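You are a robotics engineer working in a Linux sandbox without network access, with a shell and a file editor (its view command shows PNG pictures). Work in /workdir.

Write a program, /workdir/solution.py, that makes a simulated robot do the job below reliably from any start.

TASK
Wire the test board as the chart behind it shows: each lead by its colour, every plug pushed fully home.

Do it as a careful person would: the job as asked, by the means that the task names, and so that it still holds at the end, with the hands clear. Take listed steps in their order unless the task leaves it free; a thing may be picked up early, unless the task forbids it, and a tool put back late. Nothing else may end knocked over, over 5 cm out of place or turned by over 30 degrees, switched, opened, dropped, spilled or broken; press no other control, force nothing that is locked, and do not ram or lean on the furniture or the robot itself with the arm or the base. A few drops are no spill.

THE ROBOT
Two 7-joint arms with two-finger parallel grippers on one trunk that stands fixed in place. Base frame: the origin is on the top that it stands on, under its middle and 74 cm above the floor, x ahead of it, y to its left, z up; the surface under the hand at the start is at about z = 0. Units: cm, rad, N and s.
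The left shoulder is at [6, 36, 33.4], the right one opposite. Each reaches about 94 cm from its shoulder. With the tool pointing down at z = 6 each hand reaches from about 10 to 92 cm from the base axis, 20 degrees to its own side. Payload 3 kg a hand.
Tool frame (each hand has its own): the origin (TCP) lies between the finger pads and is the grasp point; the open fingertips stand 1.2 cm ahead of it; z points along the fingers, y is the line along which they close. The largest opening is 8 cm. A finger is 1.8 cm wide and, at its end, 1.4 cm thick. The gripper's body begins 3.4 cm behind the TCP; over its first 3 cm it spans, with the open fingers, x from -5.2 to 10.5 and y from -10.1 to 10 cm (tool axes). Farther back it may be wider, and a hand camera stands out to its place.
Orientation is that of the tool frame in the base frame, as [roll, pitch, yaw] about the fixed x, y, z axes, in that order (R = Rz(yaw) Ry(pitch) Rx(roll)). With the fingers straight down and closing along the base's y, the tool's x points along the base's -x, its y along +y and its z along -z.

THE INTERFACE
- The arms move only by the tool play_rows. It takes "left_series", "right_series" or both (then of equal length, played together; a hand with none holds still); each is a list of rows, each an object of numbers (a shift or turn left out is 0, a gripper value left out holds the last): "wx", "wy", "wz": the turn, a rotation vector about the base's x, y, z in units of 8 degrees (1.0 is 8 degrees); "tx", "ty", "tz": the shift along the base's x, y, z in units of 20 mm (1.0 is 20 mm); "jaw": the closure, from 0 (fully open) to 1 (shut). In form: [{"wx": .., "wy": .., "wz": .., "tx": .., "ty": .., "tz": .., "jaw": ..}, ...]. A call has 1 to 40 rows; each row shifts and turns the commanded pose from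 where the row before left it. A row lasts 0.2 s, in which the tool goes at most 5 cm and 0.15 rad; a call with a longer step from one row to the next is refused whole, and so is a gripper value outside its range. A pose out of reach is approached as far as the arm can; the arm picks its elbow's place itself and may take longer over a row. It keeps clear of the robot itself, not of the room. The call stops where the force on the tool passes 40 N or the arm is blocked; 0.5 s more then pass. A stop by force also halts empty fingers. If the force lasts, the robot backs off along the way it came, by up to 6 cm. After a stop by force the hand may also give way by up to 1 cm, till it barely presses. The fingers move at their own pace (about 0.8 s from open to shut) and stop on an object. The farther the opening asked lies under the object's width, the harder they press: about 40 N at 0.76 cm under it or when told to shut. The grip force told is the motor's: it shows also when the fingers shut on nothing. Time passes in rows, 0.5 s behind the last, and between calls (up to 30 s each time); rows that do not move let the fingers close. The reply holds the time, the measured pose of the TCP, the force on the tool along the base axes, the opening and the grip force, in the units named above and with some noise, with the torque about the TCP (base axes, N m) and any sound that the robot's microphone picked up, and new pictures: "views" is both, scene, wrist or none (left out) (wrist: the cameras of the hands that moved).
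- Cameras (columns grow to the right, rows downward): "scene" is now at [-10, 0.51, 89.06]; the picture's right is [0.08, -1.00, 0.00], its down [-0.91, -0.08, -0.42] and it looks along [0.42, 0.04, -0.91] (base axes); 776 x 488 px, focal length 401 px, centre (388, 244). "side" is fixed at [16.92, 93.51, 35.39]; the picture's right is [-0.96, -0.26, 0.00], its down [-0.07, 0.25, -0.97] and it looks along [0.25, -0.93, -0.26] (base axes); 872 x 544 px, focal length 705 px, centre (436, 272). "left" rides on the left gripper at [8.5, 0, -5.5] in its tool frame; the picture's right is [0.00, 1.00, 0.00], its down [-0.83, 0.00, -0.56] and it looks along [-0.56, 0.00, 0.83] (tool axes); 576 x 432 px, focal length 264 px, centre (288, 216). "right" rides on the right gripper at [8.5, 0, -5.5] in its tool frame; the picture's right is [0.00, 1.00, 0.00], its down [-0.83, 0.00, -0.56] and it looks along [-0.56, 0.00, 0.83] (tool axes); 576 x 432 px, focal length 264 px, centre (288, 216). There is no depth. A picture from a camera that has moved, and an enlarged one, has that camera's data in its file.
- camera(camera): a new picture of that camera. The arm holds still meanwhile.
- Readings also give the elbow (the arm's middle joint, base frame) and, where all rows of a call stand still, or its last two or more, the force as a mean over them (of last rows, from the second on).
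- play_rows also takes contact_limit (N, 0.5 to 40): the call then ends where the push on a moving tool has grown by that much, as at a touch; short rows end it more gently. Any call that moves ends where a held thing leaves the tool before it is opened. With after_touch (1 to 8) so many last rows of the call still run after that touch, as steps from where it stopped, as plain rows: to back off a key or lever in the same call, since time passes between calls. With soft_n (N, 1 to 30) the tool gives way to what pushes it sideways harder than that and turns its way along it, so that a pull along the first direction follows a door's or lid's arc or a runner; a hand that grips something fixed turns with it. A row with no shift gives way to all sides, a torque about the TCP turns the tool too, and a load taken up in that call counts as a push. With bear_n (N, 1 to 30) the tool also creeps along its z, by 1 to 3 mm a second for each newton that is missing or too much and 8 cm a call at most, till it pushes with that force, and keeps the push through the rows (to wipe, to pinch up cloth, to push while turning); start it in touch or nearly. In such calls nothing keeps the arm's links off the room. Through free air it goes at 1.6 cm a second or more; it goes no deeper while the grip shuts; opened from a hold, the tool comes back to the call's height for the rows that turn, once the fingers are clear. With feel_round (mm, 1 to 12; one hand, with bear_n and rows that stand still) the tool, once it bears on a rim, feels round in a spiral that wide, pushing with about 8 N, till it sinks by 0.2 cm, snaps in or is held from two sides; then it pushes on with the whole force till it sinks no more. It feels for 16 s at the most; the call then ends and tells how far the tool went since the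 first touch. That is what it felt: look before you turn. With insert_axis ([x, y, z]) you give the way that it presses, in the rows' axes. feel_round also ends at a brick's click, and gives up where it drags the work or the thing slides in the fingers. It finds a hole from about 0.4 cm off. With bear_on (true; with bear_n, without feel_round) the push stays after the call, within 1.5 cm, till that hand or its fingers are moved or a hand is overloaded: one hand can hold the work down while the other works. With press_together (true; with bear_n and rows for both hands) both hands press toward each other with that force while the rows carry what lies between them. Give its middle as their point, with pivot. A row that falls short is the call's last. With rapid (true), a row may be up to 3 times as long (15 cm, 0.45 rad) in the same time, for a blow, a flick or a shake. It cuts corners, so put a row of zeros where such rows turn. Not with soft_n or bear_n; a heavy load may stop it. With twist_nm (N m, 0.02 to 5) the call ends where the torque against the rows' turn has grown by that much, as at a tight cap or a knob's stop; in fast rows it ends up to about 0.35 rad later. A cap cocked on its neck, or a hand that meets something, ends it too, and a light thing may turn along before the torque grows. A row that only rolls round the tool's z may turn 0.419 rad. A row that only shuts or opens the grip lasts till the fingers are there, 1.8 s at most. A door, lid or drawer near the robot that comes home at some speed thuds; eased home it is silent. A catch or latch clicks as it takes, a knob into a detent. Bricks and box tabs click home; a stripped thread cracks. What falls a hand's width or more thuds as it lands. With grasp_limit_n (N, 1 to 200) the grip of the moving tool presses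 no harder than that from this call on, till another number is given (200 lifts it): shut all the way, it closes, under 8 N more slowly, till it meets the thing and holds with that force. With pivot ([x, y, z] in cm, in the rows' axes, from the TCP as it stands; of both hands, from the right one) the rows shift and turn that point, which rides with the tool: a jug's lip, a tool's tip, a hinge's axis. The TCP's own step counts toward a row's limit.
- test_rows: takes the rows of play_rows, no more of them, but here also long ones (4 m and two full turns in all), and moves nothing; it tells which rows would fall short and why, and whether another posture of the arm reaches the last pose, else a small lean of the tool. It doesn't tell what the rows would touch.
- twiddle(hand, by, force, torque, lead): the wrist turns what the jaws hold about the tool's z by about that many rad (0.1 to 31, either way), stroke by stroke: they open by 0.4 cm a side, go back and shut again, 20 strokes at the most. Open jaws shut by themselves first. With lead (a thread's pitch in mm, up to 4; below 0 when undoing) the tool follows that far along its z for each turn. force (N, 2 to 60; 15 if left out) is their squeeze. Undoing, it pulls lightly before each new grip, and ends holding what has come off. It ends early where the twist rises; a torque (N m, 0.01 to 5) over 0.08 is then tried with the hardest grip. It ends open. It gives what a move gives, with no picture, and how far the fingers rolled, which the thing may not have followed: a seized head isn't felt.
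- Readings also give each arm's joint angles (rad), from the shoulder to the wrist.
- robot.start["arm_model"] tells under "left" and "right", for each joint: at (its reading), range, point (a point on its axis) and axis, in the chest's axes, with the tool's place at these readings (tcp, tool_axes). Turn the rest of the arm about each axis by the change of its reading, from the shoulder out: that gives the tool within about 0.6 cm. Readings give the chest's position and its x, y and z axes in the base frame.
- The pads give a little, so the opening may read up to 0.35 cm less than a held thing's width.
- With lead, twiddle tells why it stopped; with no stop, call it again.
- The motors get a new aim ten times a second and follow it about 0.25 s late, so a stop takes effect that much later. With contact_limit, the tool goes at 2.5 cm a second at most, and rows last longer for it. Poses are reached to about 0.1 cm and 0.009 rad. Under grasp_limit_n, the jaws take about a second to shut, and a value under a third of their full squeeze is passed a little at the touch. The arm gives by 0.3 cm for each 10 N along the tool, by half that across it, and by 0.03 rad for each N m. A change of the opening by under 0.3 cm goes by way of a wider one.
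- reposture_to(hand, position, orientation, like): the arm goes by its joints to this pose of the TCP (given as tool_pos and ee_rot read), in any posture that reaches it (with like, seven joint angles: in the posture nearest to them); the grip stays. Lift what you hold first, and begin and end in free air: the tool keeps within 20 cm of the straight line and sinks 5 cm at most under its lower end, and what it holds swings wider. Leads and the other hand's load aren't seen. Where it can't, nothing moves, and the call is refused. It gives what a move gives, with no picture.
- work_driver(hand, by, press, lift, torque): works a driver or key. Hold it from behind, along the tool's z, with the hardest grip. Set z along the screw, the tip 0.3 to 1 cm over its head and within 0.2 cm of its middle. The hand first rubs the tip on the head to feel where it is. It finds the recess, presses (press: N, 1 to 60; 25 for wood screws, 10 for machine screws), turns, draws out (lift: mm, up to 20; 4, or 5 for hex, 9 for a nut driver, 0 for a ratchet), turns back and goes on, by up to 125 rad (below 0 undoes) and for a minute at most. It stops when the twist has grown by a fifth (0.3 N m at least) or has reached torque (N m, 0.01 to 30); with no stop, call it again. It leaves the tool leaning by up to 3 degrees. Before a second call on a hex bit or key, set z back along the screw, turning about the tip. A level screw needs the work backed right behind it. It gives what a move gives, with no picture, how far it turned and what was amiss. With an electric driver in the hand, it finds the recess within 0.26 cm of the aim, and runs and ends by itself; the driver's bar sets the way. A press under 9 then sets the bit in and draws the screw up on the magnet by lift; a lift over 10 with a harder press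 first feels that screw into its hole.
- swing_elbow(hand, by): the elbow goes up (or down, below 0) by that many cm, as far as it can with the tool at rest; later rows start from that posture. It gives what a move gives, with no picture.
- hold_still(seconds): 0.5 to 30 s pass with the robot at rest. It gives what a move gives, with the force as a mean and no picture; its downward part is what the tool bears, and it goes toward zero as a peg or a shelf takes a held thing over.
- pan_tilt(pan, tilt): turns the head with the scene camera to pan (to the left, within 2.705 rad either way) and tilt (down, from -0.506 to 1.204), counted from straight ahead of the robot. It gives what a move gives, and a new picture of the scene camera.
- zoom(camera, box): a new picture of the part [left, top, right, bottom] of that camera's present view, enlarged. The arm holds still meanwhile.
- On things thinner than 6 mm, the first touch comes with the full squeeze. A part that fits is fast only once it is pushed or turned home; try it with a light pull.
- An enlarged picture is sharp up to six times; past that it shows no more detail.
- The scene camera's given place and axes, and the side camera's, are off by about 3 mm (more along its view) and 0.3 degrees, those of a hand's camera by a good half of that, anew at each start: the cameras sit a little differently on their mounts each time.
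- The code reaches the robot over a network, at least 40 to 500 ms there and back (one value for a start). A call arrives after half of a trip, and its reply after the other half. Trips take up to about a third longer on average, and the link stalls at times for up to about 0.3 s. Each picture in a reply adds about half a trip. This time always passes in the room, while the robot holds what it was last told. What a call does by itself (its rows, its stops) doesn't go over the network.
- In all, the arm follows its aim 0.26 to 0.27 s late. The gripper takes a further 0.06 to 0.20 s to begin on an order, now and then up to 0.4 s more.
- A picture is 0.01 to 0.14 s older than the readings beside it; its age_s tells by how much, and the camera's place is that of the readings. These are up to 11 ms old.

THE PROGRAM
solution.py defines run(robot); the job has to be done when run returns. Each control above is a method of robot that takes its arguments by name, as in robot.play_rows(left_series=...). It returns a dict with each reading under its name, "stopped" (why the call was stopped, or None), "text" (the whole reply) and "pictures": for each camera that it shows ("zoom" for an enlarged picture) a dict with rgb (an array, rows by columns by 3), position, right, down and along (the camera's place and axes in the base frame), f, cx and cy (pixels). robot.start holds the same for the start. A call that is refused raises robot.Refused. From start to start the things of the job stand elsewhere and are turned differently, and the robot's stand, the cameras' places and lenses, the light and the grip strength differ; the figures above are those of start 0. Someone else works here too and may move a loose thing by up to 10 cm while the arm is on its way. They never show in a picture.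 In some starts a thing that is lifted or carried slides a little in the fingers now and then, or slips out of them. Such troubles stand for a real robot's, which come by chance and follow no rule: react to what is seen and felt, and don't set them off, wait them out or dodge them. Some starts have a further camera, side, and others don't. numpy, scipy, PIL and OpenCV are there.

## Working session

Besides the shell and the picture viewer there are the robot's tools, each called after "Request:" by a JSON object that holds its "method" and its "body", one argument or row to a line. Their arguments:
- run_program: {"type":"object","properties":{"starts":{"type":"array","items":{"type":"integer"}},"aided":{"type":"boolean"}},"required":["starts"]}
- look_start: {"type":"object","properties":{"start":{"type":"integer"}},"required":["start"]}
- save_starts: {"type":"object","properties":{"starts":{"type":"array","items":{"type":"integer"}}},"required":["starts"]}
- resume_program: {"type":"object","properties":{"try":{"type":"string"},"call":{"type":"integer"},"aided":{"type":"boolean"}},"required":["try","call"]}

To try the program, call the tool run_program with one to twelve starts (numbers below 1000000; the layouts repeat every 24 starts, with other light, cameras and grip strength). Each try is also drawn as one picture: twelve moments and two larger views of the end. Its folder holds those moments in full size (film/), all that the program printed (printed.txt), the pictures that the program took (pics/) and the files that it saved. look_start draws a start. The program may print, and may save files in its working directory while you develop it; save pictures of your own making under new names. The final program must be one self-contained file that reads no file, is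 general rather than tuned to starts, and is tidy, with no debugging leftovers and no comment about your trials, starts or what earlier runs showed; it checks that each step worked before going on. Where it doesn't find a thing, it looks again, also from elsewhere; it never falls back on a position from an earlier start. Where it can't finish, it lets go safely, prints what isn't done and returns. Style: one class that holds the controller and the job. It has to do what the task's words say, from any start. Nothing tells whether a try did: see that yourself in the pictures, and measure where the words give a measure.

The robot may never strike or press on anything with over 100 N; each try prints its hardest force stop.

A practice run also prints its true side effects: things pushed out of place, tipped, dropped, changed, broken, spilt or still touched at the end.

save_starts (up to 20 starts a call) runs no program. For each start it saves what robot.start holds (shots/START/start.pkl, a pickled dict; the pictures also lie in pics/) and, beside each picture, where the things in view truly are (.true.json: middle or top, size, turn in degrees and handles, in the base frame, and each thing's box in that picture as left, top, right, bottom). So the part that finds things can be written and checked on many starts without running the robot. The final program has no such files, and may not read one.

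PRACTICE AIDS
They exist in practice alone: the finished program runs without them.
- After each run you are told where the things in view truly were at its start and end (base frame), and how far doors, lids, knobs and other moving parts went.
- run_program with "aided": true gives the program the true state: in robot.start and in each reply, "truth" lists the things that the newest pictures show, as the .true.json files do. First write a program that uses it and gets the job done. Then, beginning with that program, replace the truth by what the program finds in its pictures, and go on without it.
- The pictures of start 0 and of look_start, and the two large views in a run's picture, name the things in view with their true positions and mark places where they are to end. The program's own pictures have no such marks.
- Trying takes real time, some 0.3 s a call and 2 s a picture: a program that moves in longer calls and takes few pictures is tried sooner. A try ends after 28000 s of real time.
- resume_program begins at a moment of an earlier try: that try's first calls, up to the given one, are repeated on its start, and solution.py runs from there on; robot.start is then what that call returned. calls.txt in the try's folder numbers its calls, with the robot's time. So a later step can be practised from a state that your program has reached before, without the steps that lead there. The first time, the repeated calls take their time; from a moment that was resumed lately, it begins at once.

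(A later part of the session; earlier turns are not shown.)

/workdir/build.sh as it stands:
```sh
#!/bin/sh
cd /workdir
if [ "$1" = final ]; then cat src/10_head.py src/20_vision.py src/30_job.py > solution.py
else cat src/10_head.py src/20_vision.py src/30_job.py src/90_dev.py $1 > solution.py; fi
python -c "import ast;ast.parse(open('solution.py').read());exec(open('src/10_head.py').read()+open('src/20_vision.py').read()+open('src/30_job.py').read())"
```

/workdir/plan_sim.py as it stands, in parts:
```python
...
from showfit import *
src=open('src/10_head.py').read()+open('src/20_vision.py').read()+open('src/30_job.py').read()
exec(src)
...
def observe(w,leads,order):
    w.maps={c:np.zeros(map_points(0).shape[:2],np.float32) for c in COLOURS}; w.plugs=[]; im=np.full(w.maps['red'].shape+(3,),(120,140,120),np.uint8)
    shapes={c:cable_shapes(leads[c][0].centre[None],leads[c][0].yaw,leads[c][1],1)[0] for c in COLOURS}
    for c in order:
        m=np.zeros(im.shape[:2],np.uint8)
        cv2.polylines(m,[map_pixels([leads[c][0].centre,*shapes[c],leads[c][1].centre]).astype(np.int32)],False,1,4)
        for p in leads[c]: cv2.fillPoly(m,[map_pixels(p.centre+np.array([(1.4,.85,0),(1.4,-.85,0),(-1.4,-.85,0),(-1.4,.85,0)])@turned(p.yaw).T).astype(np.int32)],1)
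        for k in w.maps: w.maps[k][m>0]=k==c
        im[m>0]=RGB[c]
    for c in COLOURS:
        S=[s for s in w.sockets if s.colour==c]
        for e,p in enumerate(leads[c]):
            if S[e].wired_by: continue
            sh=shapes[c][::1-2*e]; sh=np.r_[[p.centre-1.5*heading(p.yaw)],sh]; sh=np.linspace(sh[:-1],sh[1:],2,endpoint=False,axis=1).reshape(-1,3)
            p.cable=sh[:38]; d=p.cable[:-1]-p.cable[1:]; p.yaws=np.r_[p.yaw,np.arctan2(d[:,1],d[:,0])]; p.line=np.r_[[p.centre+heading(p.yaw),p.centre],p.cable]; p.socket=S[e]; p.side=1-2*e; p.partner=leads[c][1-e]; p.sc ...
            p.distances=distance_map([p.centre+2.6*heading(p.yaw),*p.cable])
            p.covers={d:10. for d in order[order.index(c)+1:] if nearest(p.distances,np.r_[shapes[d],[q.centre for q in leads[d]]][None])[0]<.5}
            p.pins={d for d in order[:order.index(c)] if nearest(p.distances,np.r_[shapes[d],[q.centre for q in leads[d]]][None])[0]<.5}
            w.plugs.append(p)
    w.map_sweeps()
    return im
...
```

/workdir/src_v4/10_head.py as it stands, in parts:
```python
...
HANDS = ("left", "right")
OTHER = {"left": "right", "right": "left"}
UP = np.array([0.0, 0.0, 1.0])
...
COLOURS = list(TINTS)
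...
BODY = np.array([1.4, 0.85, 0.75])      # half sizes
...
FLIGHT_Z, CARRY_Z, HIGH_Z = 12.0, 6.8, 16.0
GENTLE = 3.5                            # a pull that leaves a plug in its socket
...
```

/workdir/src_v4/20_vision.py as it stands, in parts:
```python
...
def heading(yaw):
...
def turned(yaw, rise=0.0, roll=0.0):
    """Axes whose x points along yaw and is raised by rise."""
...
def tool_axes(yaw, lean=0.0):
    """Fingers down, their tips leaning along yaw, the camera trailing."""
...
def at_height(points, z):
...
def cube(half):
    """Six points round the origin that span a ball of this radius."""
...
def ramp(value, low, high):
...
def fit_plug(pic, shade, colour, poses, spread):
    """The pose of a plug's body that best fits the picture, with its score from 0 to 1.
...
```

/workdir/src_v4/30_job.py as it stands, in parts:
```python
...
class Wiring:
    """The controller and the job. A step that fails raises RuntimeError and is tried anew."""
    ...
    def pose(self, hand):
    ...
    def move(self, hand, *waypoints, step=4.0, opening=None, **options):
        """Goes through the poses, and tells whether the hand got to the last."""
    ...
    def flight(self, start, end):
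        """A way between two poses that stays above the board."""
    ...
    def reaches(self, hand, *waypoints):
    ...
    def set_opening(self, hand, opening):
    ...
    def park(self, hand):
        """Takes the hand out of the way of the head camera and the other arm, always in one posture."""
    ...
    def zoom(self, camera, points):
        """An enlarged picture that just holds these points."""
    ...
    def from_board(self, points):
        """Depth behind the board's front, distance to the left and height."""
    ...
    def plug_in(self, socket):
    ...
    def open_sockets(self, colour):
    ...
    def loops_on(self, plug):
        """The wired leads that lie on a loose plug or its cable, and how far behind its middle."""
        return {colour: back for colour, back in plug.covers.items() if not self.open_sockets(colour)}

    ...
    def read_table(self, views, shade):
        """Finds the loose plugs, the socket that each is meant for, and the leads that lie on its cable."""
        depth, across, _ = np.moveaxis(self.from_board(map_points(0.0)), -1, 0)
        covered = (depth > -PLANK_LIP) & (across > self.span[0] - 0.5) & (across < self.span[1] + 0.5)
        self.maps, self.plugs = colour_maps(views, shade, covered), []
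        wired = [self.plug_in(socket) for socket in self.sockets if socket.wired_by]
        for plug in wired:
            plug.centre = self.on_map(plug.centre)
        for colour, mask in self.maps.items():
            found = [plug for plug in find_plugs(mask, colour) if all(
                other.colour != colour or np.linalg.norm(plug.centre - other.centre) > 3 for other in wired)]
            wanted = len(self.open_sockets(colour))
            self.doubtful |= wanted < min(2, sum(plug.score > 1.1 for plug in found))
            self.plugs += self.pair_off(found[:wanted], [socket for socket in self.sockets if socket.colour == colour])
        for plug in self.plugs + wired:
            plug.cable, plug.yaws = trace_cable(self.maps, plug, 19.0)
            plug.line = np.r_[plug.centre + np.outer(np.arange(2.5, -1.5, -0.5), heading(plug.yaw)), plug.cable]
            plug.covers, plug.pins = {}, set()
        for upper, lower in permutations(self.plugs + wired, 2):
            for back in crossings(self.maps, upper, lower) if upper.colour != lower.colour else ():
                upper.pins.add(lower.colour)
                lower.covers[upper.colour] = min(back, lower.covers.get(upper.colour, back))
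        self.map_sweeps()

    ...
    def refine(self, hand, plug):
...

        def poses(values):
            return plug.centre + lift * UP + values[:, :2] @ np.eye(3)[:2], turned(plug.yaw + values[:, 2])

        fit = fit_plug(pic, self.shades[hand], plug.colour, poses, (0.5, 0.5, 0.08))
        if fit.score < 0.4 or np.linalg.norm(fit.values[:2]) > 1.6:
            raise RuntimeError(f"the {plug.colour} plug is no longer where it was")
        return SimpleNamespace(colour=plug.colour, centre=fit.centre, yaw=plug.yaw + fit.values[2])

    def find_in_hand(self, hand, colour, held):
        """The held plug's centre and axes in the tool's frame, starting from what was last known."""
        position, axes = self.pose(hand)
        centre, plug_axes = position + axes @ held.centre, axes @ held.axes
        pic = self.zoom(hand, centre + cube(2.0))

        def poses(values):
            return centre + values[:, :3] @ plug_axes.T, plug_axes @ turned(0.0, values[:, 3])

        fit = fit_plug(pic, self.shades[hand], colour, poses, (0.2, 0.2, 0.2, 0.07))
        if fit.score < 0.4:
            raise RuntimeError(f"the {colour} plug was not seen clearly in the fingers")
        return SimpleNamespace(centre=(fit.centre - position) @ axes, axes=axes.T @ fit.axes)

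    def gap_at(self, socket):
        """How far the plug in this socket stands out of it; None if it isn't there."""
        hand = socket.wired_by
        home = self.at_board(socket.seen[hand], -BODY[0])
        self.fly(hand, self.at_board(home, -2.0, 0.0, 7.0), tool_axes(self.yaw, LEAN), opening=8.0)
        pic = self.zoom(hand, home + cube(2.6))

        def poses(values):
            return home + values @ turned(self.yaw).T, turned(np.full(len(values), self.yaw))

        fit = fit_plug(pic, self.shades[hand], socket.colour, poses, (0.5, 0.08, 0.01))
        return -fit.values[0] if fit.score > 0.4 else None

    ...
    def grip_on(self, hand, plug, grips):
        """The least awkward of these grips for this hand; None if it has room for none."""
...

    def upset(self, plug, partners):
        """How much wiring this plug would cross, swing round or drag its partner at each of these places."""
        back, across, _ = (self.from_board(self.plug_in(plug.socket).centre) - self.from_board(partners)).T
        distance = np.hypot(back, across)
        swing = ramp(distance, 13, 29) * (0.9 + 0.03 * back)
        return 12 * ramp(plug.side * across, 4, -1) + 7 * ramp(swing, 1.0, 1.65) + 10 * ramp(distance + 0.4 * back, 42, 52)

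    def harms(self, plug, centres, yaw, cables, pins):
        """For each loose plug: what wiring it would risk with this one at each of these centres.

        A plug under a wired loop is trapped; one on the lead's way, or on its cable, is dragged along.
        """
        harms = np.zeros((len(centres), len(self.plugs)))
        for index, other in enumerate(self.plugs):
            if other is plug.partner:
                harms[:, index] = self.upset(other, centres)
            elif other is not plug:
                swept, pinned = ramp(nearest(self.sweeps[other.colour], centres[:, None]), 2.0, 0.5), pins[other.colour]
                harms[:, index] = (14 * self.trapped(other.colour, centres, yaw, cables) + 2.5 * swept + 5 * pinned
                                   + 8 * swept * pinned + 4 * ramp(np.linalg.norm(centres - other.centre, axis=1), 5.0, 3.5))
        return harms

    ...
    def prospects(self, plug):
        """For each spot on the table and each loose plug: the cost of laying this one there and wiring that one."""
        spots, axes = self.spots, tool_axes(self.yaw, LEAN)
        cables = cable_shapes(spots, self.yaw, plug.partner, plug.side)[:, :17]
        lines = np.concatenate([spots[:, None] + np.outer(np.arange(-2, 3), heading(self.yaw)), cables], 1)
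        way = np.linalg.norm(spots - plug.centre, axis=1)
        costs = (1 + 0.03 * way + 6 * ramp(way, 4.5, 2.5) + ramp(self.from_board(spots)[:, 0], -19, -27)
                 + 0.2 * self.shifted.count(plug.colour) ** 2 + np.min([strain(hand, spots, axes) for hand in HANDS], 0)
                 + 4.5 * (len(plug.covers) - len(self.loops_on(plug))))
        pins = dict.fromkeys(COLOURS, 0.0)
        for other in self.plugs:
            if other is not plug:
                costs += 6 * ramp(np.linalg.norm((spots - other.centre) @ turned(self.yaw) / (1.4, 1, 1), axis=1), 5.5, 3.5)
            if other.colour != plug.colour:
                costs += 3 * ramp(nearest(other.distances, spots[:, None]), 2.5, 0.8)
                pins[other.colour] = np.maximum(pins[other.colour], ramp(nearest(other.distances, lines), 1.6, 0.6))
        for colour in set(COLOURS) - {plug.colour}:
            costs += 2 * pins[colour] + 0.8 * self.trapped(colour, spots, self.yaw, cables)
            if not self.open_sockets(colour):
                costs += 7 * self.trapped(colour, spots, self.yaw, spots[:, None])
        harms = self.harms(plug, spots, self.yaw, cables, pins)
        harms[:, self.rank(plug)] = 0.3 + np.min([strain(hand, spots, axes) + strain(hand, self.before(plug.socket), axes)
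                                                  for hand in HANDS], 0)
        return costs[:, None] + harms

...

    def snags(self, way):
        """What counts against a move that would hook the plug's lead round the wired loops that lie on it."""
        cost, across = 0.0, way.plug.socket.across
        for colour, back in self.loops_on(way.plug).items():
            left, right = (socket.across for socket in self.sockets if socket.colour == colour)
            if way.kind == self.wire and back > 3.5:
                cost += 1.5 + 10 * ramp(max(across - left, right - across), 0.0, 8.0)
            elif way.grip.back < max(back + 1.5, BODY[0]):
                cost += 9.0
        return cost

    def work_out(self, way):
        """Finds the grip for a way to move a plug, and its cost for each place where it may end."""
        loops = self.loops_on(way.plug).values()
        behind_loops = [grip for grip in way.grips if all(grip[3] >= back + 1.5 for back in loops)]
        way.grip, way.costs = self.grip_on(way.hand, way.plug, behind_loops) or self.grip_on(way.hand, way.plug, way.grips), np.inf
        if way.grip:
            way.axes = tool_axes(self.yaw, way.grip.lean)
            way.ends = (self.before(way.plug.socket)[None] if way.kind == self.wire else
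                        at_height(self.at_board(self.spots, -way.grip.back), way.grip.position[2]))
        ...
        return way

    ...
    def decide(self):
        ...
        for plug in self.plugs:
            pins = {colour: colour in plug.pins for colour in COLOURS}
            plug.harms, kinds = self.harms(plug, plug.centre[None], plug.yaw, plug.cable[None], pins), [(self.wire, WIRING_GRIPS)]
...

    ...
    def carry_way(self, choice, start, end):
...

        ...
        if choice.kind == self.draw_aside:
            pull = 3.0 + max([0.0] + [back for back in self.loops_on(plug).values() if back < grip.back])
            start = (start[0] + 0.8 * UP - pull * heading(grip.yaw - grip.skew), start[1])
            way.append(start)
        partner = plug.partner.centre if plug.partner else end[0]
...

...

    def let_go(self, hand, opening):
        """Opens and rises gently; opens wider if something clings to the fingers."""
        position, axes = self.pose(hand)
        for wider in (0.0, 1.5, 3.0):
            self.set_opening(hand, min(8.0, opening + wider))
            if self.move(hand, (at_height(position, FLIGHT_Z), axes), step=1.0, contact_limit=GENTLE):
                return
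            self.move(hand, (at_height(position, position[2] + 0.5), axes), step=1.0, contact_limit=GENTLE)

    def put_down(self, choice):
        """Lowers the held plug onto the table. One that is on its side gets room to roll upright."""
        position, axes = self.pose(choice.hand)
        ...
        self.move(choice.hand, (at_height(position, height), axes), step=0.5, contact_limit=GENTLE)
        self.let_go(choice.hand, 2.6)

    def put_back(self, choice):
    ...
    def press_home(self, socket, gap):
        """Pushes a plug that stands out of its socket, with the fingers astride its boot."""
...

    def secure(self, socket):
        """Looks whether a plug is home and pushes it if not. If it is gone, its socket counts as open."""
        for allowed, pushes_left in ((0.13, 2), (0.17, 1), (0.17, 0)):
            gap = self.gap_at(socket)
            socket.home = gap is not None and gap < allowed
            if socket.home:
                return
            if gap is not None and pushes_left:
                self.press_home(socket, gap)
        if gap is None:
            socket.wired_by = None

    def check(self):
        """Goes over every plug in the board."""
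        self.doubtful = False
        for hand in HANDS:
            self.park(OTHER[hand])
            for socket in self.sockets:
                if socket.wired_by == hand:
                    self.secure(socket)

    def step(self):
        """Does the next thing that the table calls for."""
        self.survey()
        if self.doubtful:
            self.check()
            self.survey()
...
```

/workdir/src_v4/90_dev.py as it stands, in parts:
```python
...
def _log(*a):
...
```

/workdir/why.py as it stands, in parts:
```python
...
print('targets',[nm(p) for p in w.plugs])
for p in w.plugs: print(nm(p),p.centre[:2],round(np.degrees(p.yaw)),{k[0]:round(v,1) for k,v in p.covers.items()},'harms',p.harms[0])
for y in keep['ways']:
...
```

```bash
cd /workdir; cat > ed.py <<'E'
class F:
    def __init__(s,p): s.p=p; s.s=open(p).read()
    def rep(s,a,b):
        assert s.s.count(a)==1,(s.s.count(a),a); s.s=s.s.replace(a,b); s.w()
    def between(s,a,b,new):
        i=s.s.index(a); s.s=s.s[:i]+new+s.s[s.s.index(b,i):]; s.w()
    def w(s): open(s.p,'w').write(s.s)
H,V,J,D=(F('src/'+n+'.py') for n in ('10_head','20_vision','30_job','90_dev'))
E
python - <<'E'
from ed import *
J.between("    def let_go(self","    def put_down(self",'''    def let_go(self, hand, opening):
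        """Opens, rises a little and opens wide, so that nothing stays jammed in the fingers; then rises gently."""
        position, axes = self.pose(hand)
        self.set_opening(hand, opening)
        for wider in (2.5, 5.0):
            self.move(hand, (position + 1.5 * UP, axes), step=0.5, contact_limit=GENTLE)
            self.set_opening(hand, min(8.0, opening + wider))
            if self.move(hand, (at_height(position, FLIGHT_Z), axes), step=1.0, contact_limit=GENTLE):
                return

''')
J.rep("self.let_go(choice.hand, 2.6)\n","self.let_go(choice.hand, 3.2)\n")
J.rep('''            pull = 3.0 + max([0.0] + [back for back in self.loops_on(plug).values() if back < grip.back])
            start = (start[0] + 0.8 * UP - pull * heading(grip.yaw - grip.skew), start[1])
''','''            pull = 3.0 + max([0.0, self.from_board(plug.centre)[0] + 10.0]
                             + [back for _, back in self.loops_on(plug) if back < grip.back])
            start = (start[0] + pull * (0.25 * UP - heading(grip.yaw - grip.skew)), start[1])
''')
J.rep("plug.covers, plug.pins = {}, set()","plug.covers, plug.pins = [], set()")
J.rep("lower.covers[upper.colour] = min(back, lower.covers.get(upper.colour, back))","lower.covers.append((upper.colour, back))")
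J.rep('''        """The wired leads that lie on a loose plug or its cable, and how far behind its middle."""
        return {colour: back for colour, back in plug.covers.items() if not self.open_sockets(colour)}''',
'''        """Where wired leads lie on a loose plug or its cable: their colour, and how far behind its middle."""
        return [(colour, back) for colour, back in plug.covers if not self.open_sockets(colour)]''')
J.rep("+ 4.5 * (len(plug.covers) - len(self.loops_on(plug))))","+ 4.5 * len({colour for colour, _ in plug.covers if self.open_sockets(colour)}))")
J.between("    def snags(self","    def work_out(self",'''    def snags(self, way):
        """What counts against a move that would hook the plug's lead round the wired loops that lie on it."""
        costs, across = [0.0], way.plug.socket.across
        for colour, back in self.loops_on(way.plug):
            left, right = (socket.across for socket in self.sockets if socket.colour == colour)
            if way.kind == self.wire and back > 3.5:
                costs.append(1.5 + 10 * ramp(max(across - left, right - across), 0.0, 8.0))
            elif way.grip.back < max(back + 1.5, BODY[0]):
                costs.append(9.0)
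        return max(costs)

''')
J.rep('''        loops = self.loops_on(way.plug).values()
        behind_loops = [grip for grip in way.grips if all(grip[3] >= back + 1.5 for back in loops)]
''','''        behind_loops = [grip for grip in way.grips if all(grip[3] >= back + 1.5 for _, back in self.loops_on(way.plug))]
''')
J.between("    def upset(self","    def harms(self",'''    def upset(self, plug, partners):
        """How much wiring this plug would cross its partner at each of these places, swing it round, or drag it.

        A partner near the board is dragged under the leads that hang from the sockets on its way.
        """
        places = self.from_board(partners)
        back, across, _ = (self.from_board(self.plug_in(plug.socket).centre) - places).T
        distance = np.hypot(back, across)
        swing = ramp(distance, 13, 29) * (0.9 + 0.03 * back)
        passed = [plug.side * (socket.across - places[:, 1]) for socket in self.sockets if socket.wired_by]
        under = np.any([(0 < ahead) & (ahead < 12) for ahead in passed], 0) * ramp(places[:, 0], -15, -10)
        return (12 * ramp(plug.side * across, 4, -1) + 7 * ramp(swing, 1.0, 1.65) + 10 * ramp(distance + 0.4 * back, 42, 52)
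                + 8 * under * ramp(distance, 18, 26))

''')
J.rep("pins = {colour: colour in plug.pins for colour in COLOURS}","pins = {colour: colour in plug.pins for colour in COLOURS}")
J.between("        def poses(values):\n            return plug.centre + lift","    def gap_at(self",'''        def poses(values):
            return plug.centre + lift * UP + values[:, :2] @ turned(plug.yaw).T[:2], turned(plug.yaw + values[:, 2])

        fit = fit_plug(pic, self.shades[hand], plug.colour, poses, (0.5, 0.5, 0.08))
        if fit.score < 0.4 or np.linalg.norm(fit.values[:2]) > 1.6:
            raise RuntimeError(f"the {plug.colour} plug is no longer where it was")
        # The bright metal tip of a white plug can pass for part of its body.
        excess = max(0.0, fit.values[0] - 0.1) * (plug.colour == "white")
        return SimpleNamespace(centre=fit.centre - excess * heading(plug.yaw), yaw=plug.yaw + fit.values[2])

    def find_in_hand(self, hand, colour, held):
        """The held plug's centre and axes in the tool's frame, starting from what was last known."""
        position, axes = self.pose(hand)
        centre, plug_axes = position + axes @ held.centre, axes @ held.axes
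        pic = self.zoom(hand, centre + cube(3.2))

        def poses(values):
            return centre + values[:, :3] @ plug_axes.T, plug_axes @ turned(0.0, values[:, 3])

        fit = fit_plug(pic, self.shades[hand], colour, poses, (0.35, 0.2, 0.3, 0.18))
        if fit.score < 0.4:
            raise RuntimeError(f"the {colour} plug was not seen clearly in the fingers")
        return SimpleNamespace(centre=(fit.centre - position) @ axes, axes=axes.T @ fit.axes)

''')
J.between("    def secure(self","    def step(self",'''    def secure(self, socket):
        """Looks whether a plug is home and pushes it if not. If it is gone, its socket counts as open."""
        for allowed, pushes_left in ((0.13, 2), (0.17, 1), (0.17, 0)):
            gap = self.gap_at(socket)
            socket.home = gap is not None and gap < allowed
            if socket.home:
                return
            if gap is not None and pushes_left:
                self.press_home(socket, gap)
                self.doubtful |= gap > 0.17
        if gap is None:
            socket.wired_by = None

    def check(self):
        """Goes over every plug in the board; again if one had come loose, since pushing it may draw on others."""
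        for _ in range(3):
            self.doubtful = False
            for hand in HANDS:
                self.park(OTHER[hand])
                for socket in self.sockets:
                    if socket.wired_by == hand:
                        self.secure(socket)
            if not self.doubtful:
                return

''')
D.rep("p.covers.items()","p.covers")
E
sed -i 's/p.covers={d:10. for d in order\(.*\)<.5}$/p.covers=[(d,10.) for d in order\1<.5]/' plan_sim.py; sed -i 's/p.covers.items()/p.covers/' why.py
cat > exp3.py <<'E'

# experiment: plugs sit in the fingers other than the program thinks
_rng = np.random.default_rng(int(_tm.time() * 1000) % 100000)
_pick = Wiring.pick
_D.odd = []
def _odd_pick(self, choice):
    g0 = choice.grip
    if choice.kind != self.wire or (self.misses[:-1] and self.misses[-2].plug.socket is choice.plug.socket and _rng.random() < .6):
        return _pick(self, choice)
    for _ in range(6):
        lean, back = _rng.uniform(-0.35, 0.75), _rng.uniform(-0.3, 0.95)
        g = self.grip_on(choice.hand, choice.plug, [(0, g0.skew, lean, back, g0.slack)])
        if g and g.cost < g0.cost + 2 and self.reaches(choice.hand, *self.flight(self.pose(choice.hand), (g.position + 8 * UP, g.axes)), (g.position, g.axes), (g.position + 10 * UP, g.axes)):
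            break
    else:
        return _pick(self, choice)
    choice.grip = g
    true = _pick(self, choice)
    ax = tool_axes(0.0, g0.lean)
    dz = (g.position[2] - g0.position[2]) + (true.centre @ tool_axes(0.0, g.lean).T)[2]
    nominal = SimpleNamespace(centre=np.array([g0.back, 0, dz]) @ ax, axes=ax.T)
    p, a = self.pose(choice.hand)
    _D.odd.append(dict(call=_D.calls, true=true, nominal=nominal)); _pk.dump(_D.odd, open("odd.pkl", "wb"))
    _log(f"ODD pitch {np.degrees(g0.lean - lean):.0f} back {back - g0.back:.2f}")
    return nominal
Wiring.pick = _odd_pick
E
./build.sh exp3.py; python why.py runs/019_start46 194 | grep -v "total inf" | grep "^w\|time"
```

```text
time 2.397852659225464
wL [40.52 12.79] -11 {} harms [20.7 20.7 20.7 20.7  0.   8. ]
wR [20.89  2.12] -46 {} harms [ 0.    0.    0.    0.   10.61  0.  ]
wL wire l g0.4 sk0.00 ln0.21 bk0.85 min0.4 total 11.0 [43.  2.]
wL shift l g0.4 sk0.00 ln0.21 bk0.85 min0.4 total 6.3 [30. 10.]
wL draw_aside l g3.2 sk0.00 ln0.0 bk3.0 min3.2 total 9.1 [28. 10.]
wL wire r g0.4 sk0.00 ln0.21 bk0.85 min0.4 total 11.0 [43.  2.]
wL shift r g0.4 sk0.00 ln0.21 bk0.85 min0.4 total 5.5 [23. 13.]
wL draw_aside r g3.2 sk0.00 ln0.0 bk3.0 min3.2 total 8.4 [21. 13.]
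wR wire l g0.5 sk0.00 ln0.21 bk0.35 min0.5 total 8.5 [ 43. -18.]
wR shift l g0.1 sk0.00 ln0.0 bk0.35 min0.1 total 3.2 [25. -4.]
wR draw_aside l g3.6 sk0.00 ln0.0 bk3.0 min3.6 total 6.7 [22. -4.]
wR wire r g0.0 sk0.00 ln0.21 bk0.35 min0.0 total 8.0 [ 43. -18.]
wR shift r g0.0 sk0.00 ln0.21 bk0.35 min0.0 total 3.2 [25. -4.]
wR draw_aside r g3.2 sk0.00 ln0.0 bk3.0 min3.2 total 6.5 [22. -4.]
```

```bash
cd /workdir && ls && cat build.sh && cat exp3.py && wc -l src/*.py solution.py
```

```text
act.sh
base.py
build.sh
drag.py
ed.py
exp1.py
exp2.py
exp3.py
exp_base.py
ids.py
kin.py
lay24.py
lg.sh
lib.py
mont.py
off.py
outl.py
outl2.py
p1.txt
p2.txt
pics
plan_sim.py
refit.py
runs
shots
showf.py
showfit.py
showmaps.py
solution.py
src
src_v1
src_v2
src_v3
src_v4
start0
t1.py
t2.py
t3.py
t4.py
v
why.py
#!/bin/sh
cd /workdir
if [ "$1" = final ]; then cat src/10_head.py src/20_vision.py src/30_job.py > solution.py
else cat src/10_head.py src/20_vision.py src/30_job.py src/90_dev.py $1 > solution.py; fi
python -c "import ast;ast.parse(open('solution.py').read());exec(open('src/10_head.py').read()+open('src/20_vision.py').read()+open('src/30_job.py').read())"

# experiment: plugs sit in the fingers other than the program thinks
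_rng = np.random.default_rng(int(_tm.time() * 1000) % 100000)
_pick = Wiring.pick
_D.odd = []
def _odd_pick(self, choice):
    g0 = choice.grip
    if choice.kind != self.wire or (self.misses[:-1] and self.misses[-2].plug.socket is choice.plug.socket and _rng.random() < .6):
        return _pick(self, choice)
    for _ in range(6):
        lean, back = _rng.uniform(-0.35, 0.75), _rng.uniform(-0.3, 0.95)
        g = self.grip_on(choice.hand, choice.plug, [(0, g0.skew, lean, back, g0.slack)])
        if g and g.cost < g0.cost + 2 and self.reaches(choice.hand, *self.flight(self.pose(choice.hand), (g.position + 8 * UP, g.axes)), (g.position, g.axes), (g.position + 10 * UP, g.axes)):
            break
    else:
        return _pick(self, choice)
    choice.grip = g
    true = _pick(self, choice)
    ax = tool_axes(0.0, g0.lean)
    dz = (g.position[2] - g0.position[2]) + (true.centre @ tool_axes(0.0, g.lean).T)[2]
    nominal = SimpleNamespace(centre=np.array([g0.back, 0, dz]) @ ax, axes=ax.T)
    p, a = self.pose(choice.hand)
    _D.odd.append(dict(call=_D.calls, true=true, nominal=nominal)); _pk.dump(_D.odd, open("odd.pkl", "wb"))
    _log(f"ODD pitch {np.degrees(g0.lean - lean):.0f} back {back - g0.back:.2f}")
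    return nominal
Wiring.pick = _odd_pick
    64 src/10_head.py
   447 src/20_vision.py
   782 src/30_job.py
   108 src/90_dev.py
  1427 solution.py
  2828 total
```

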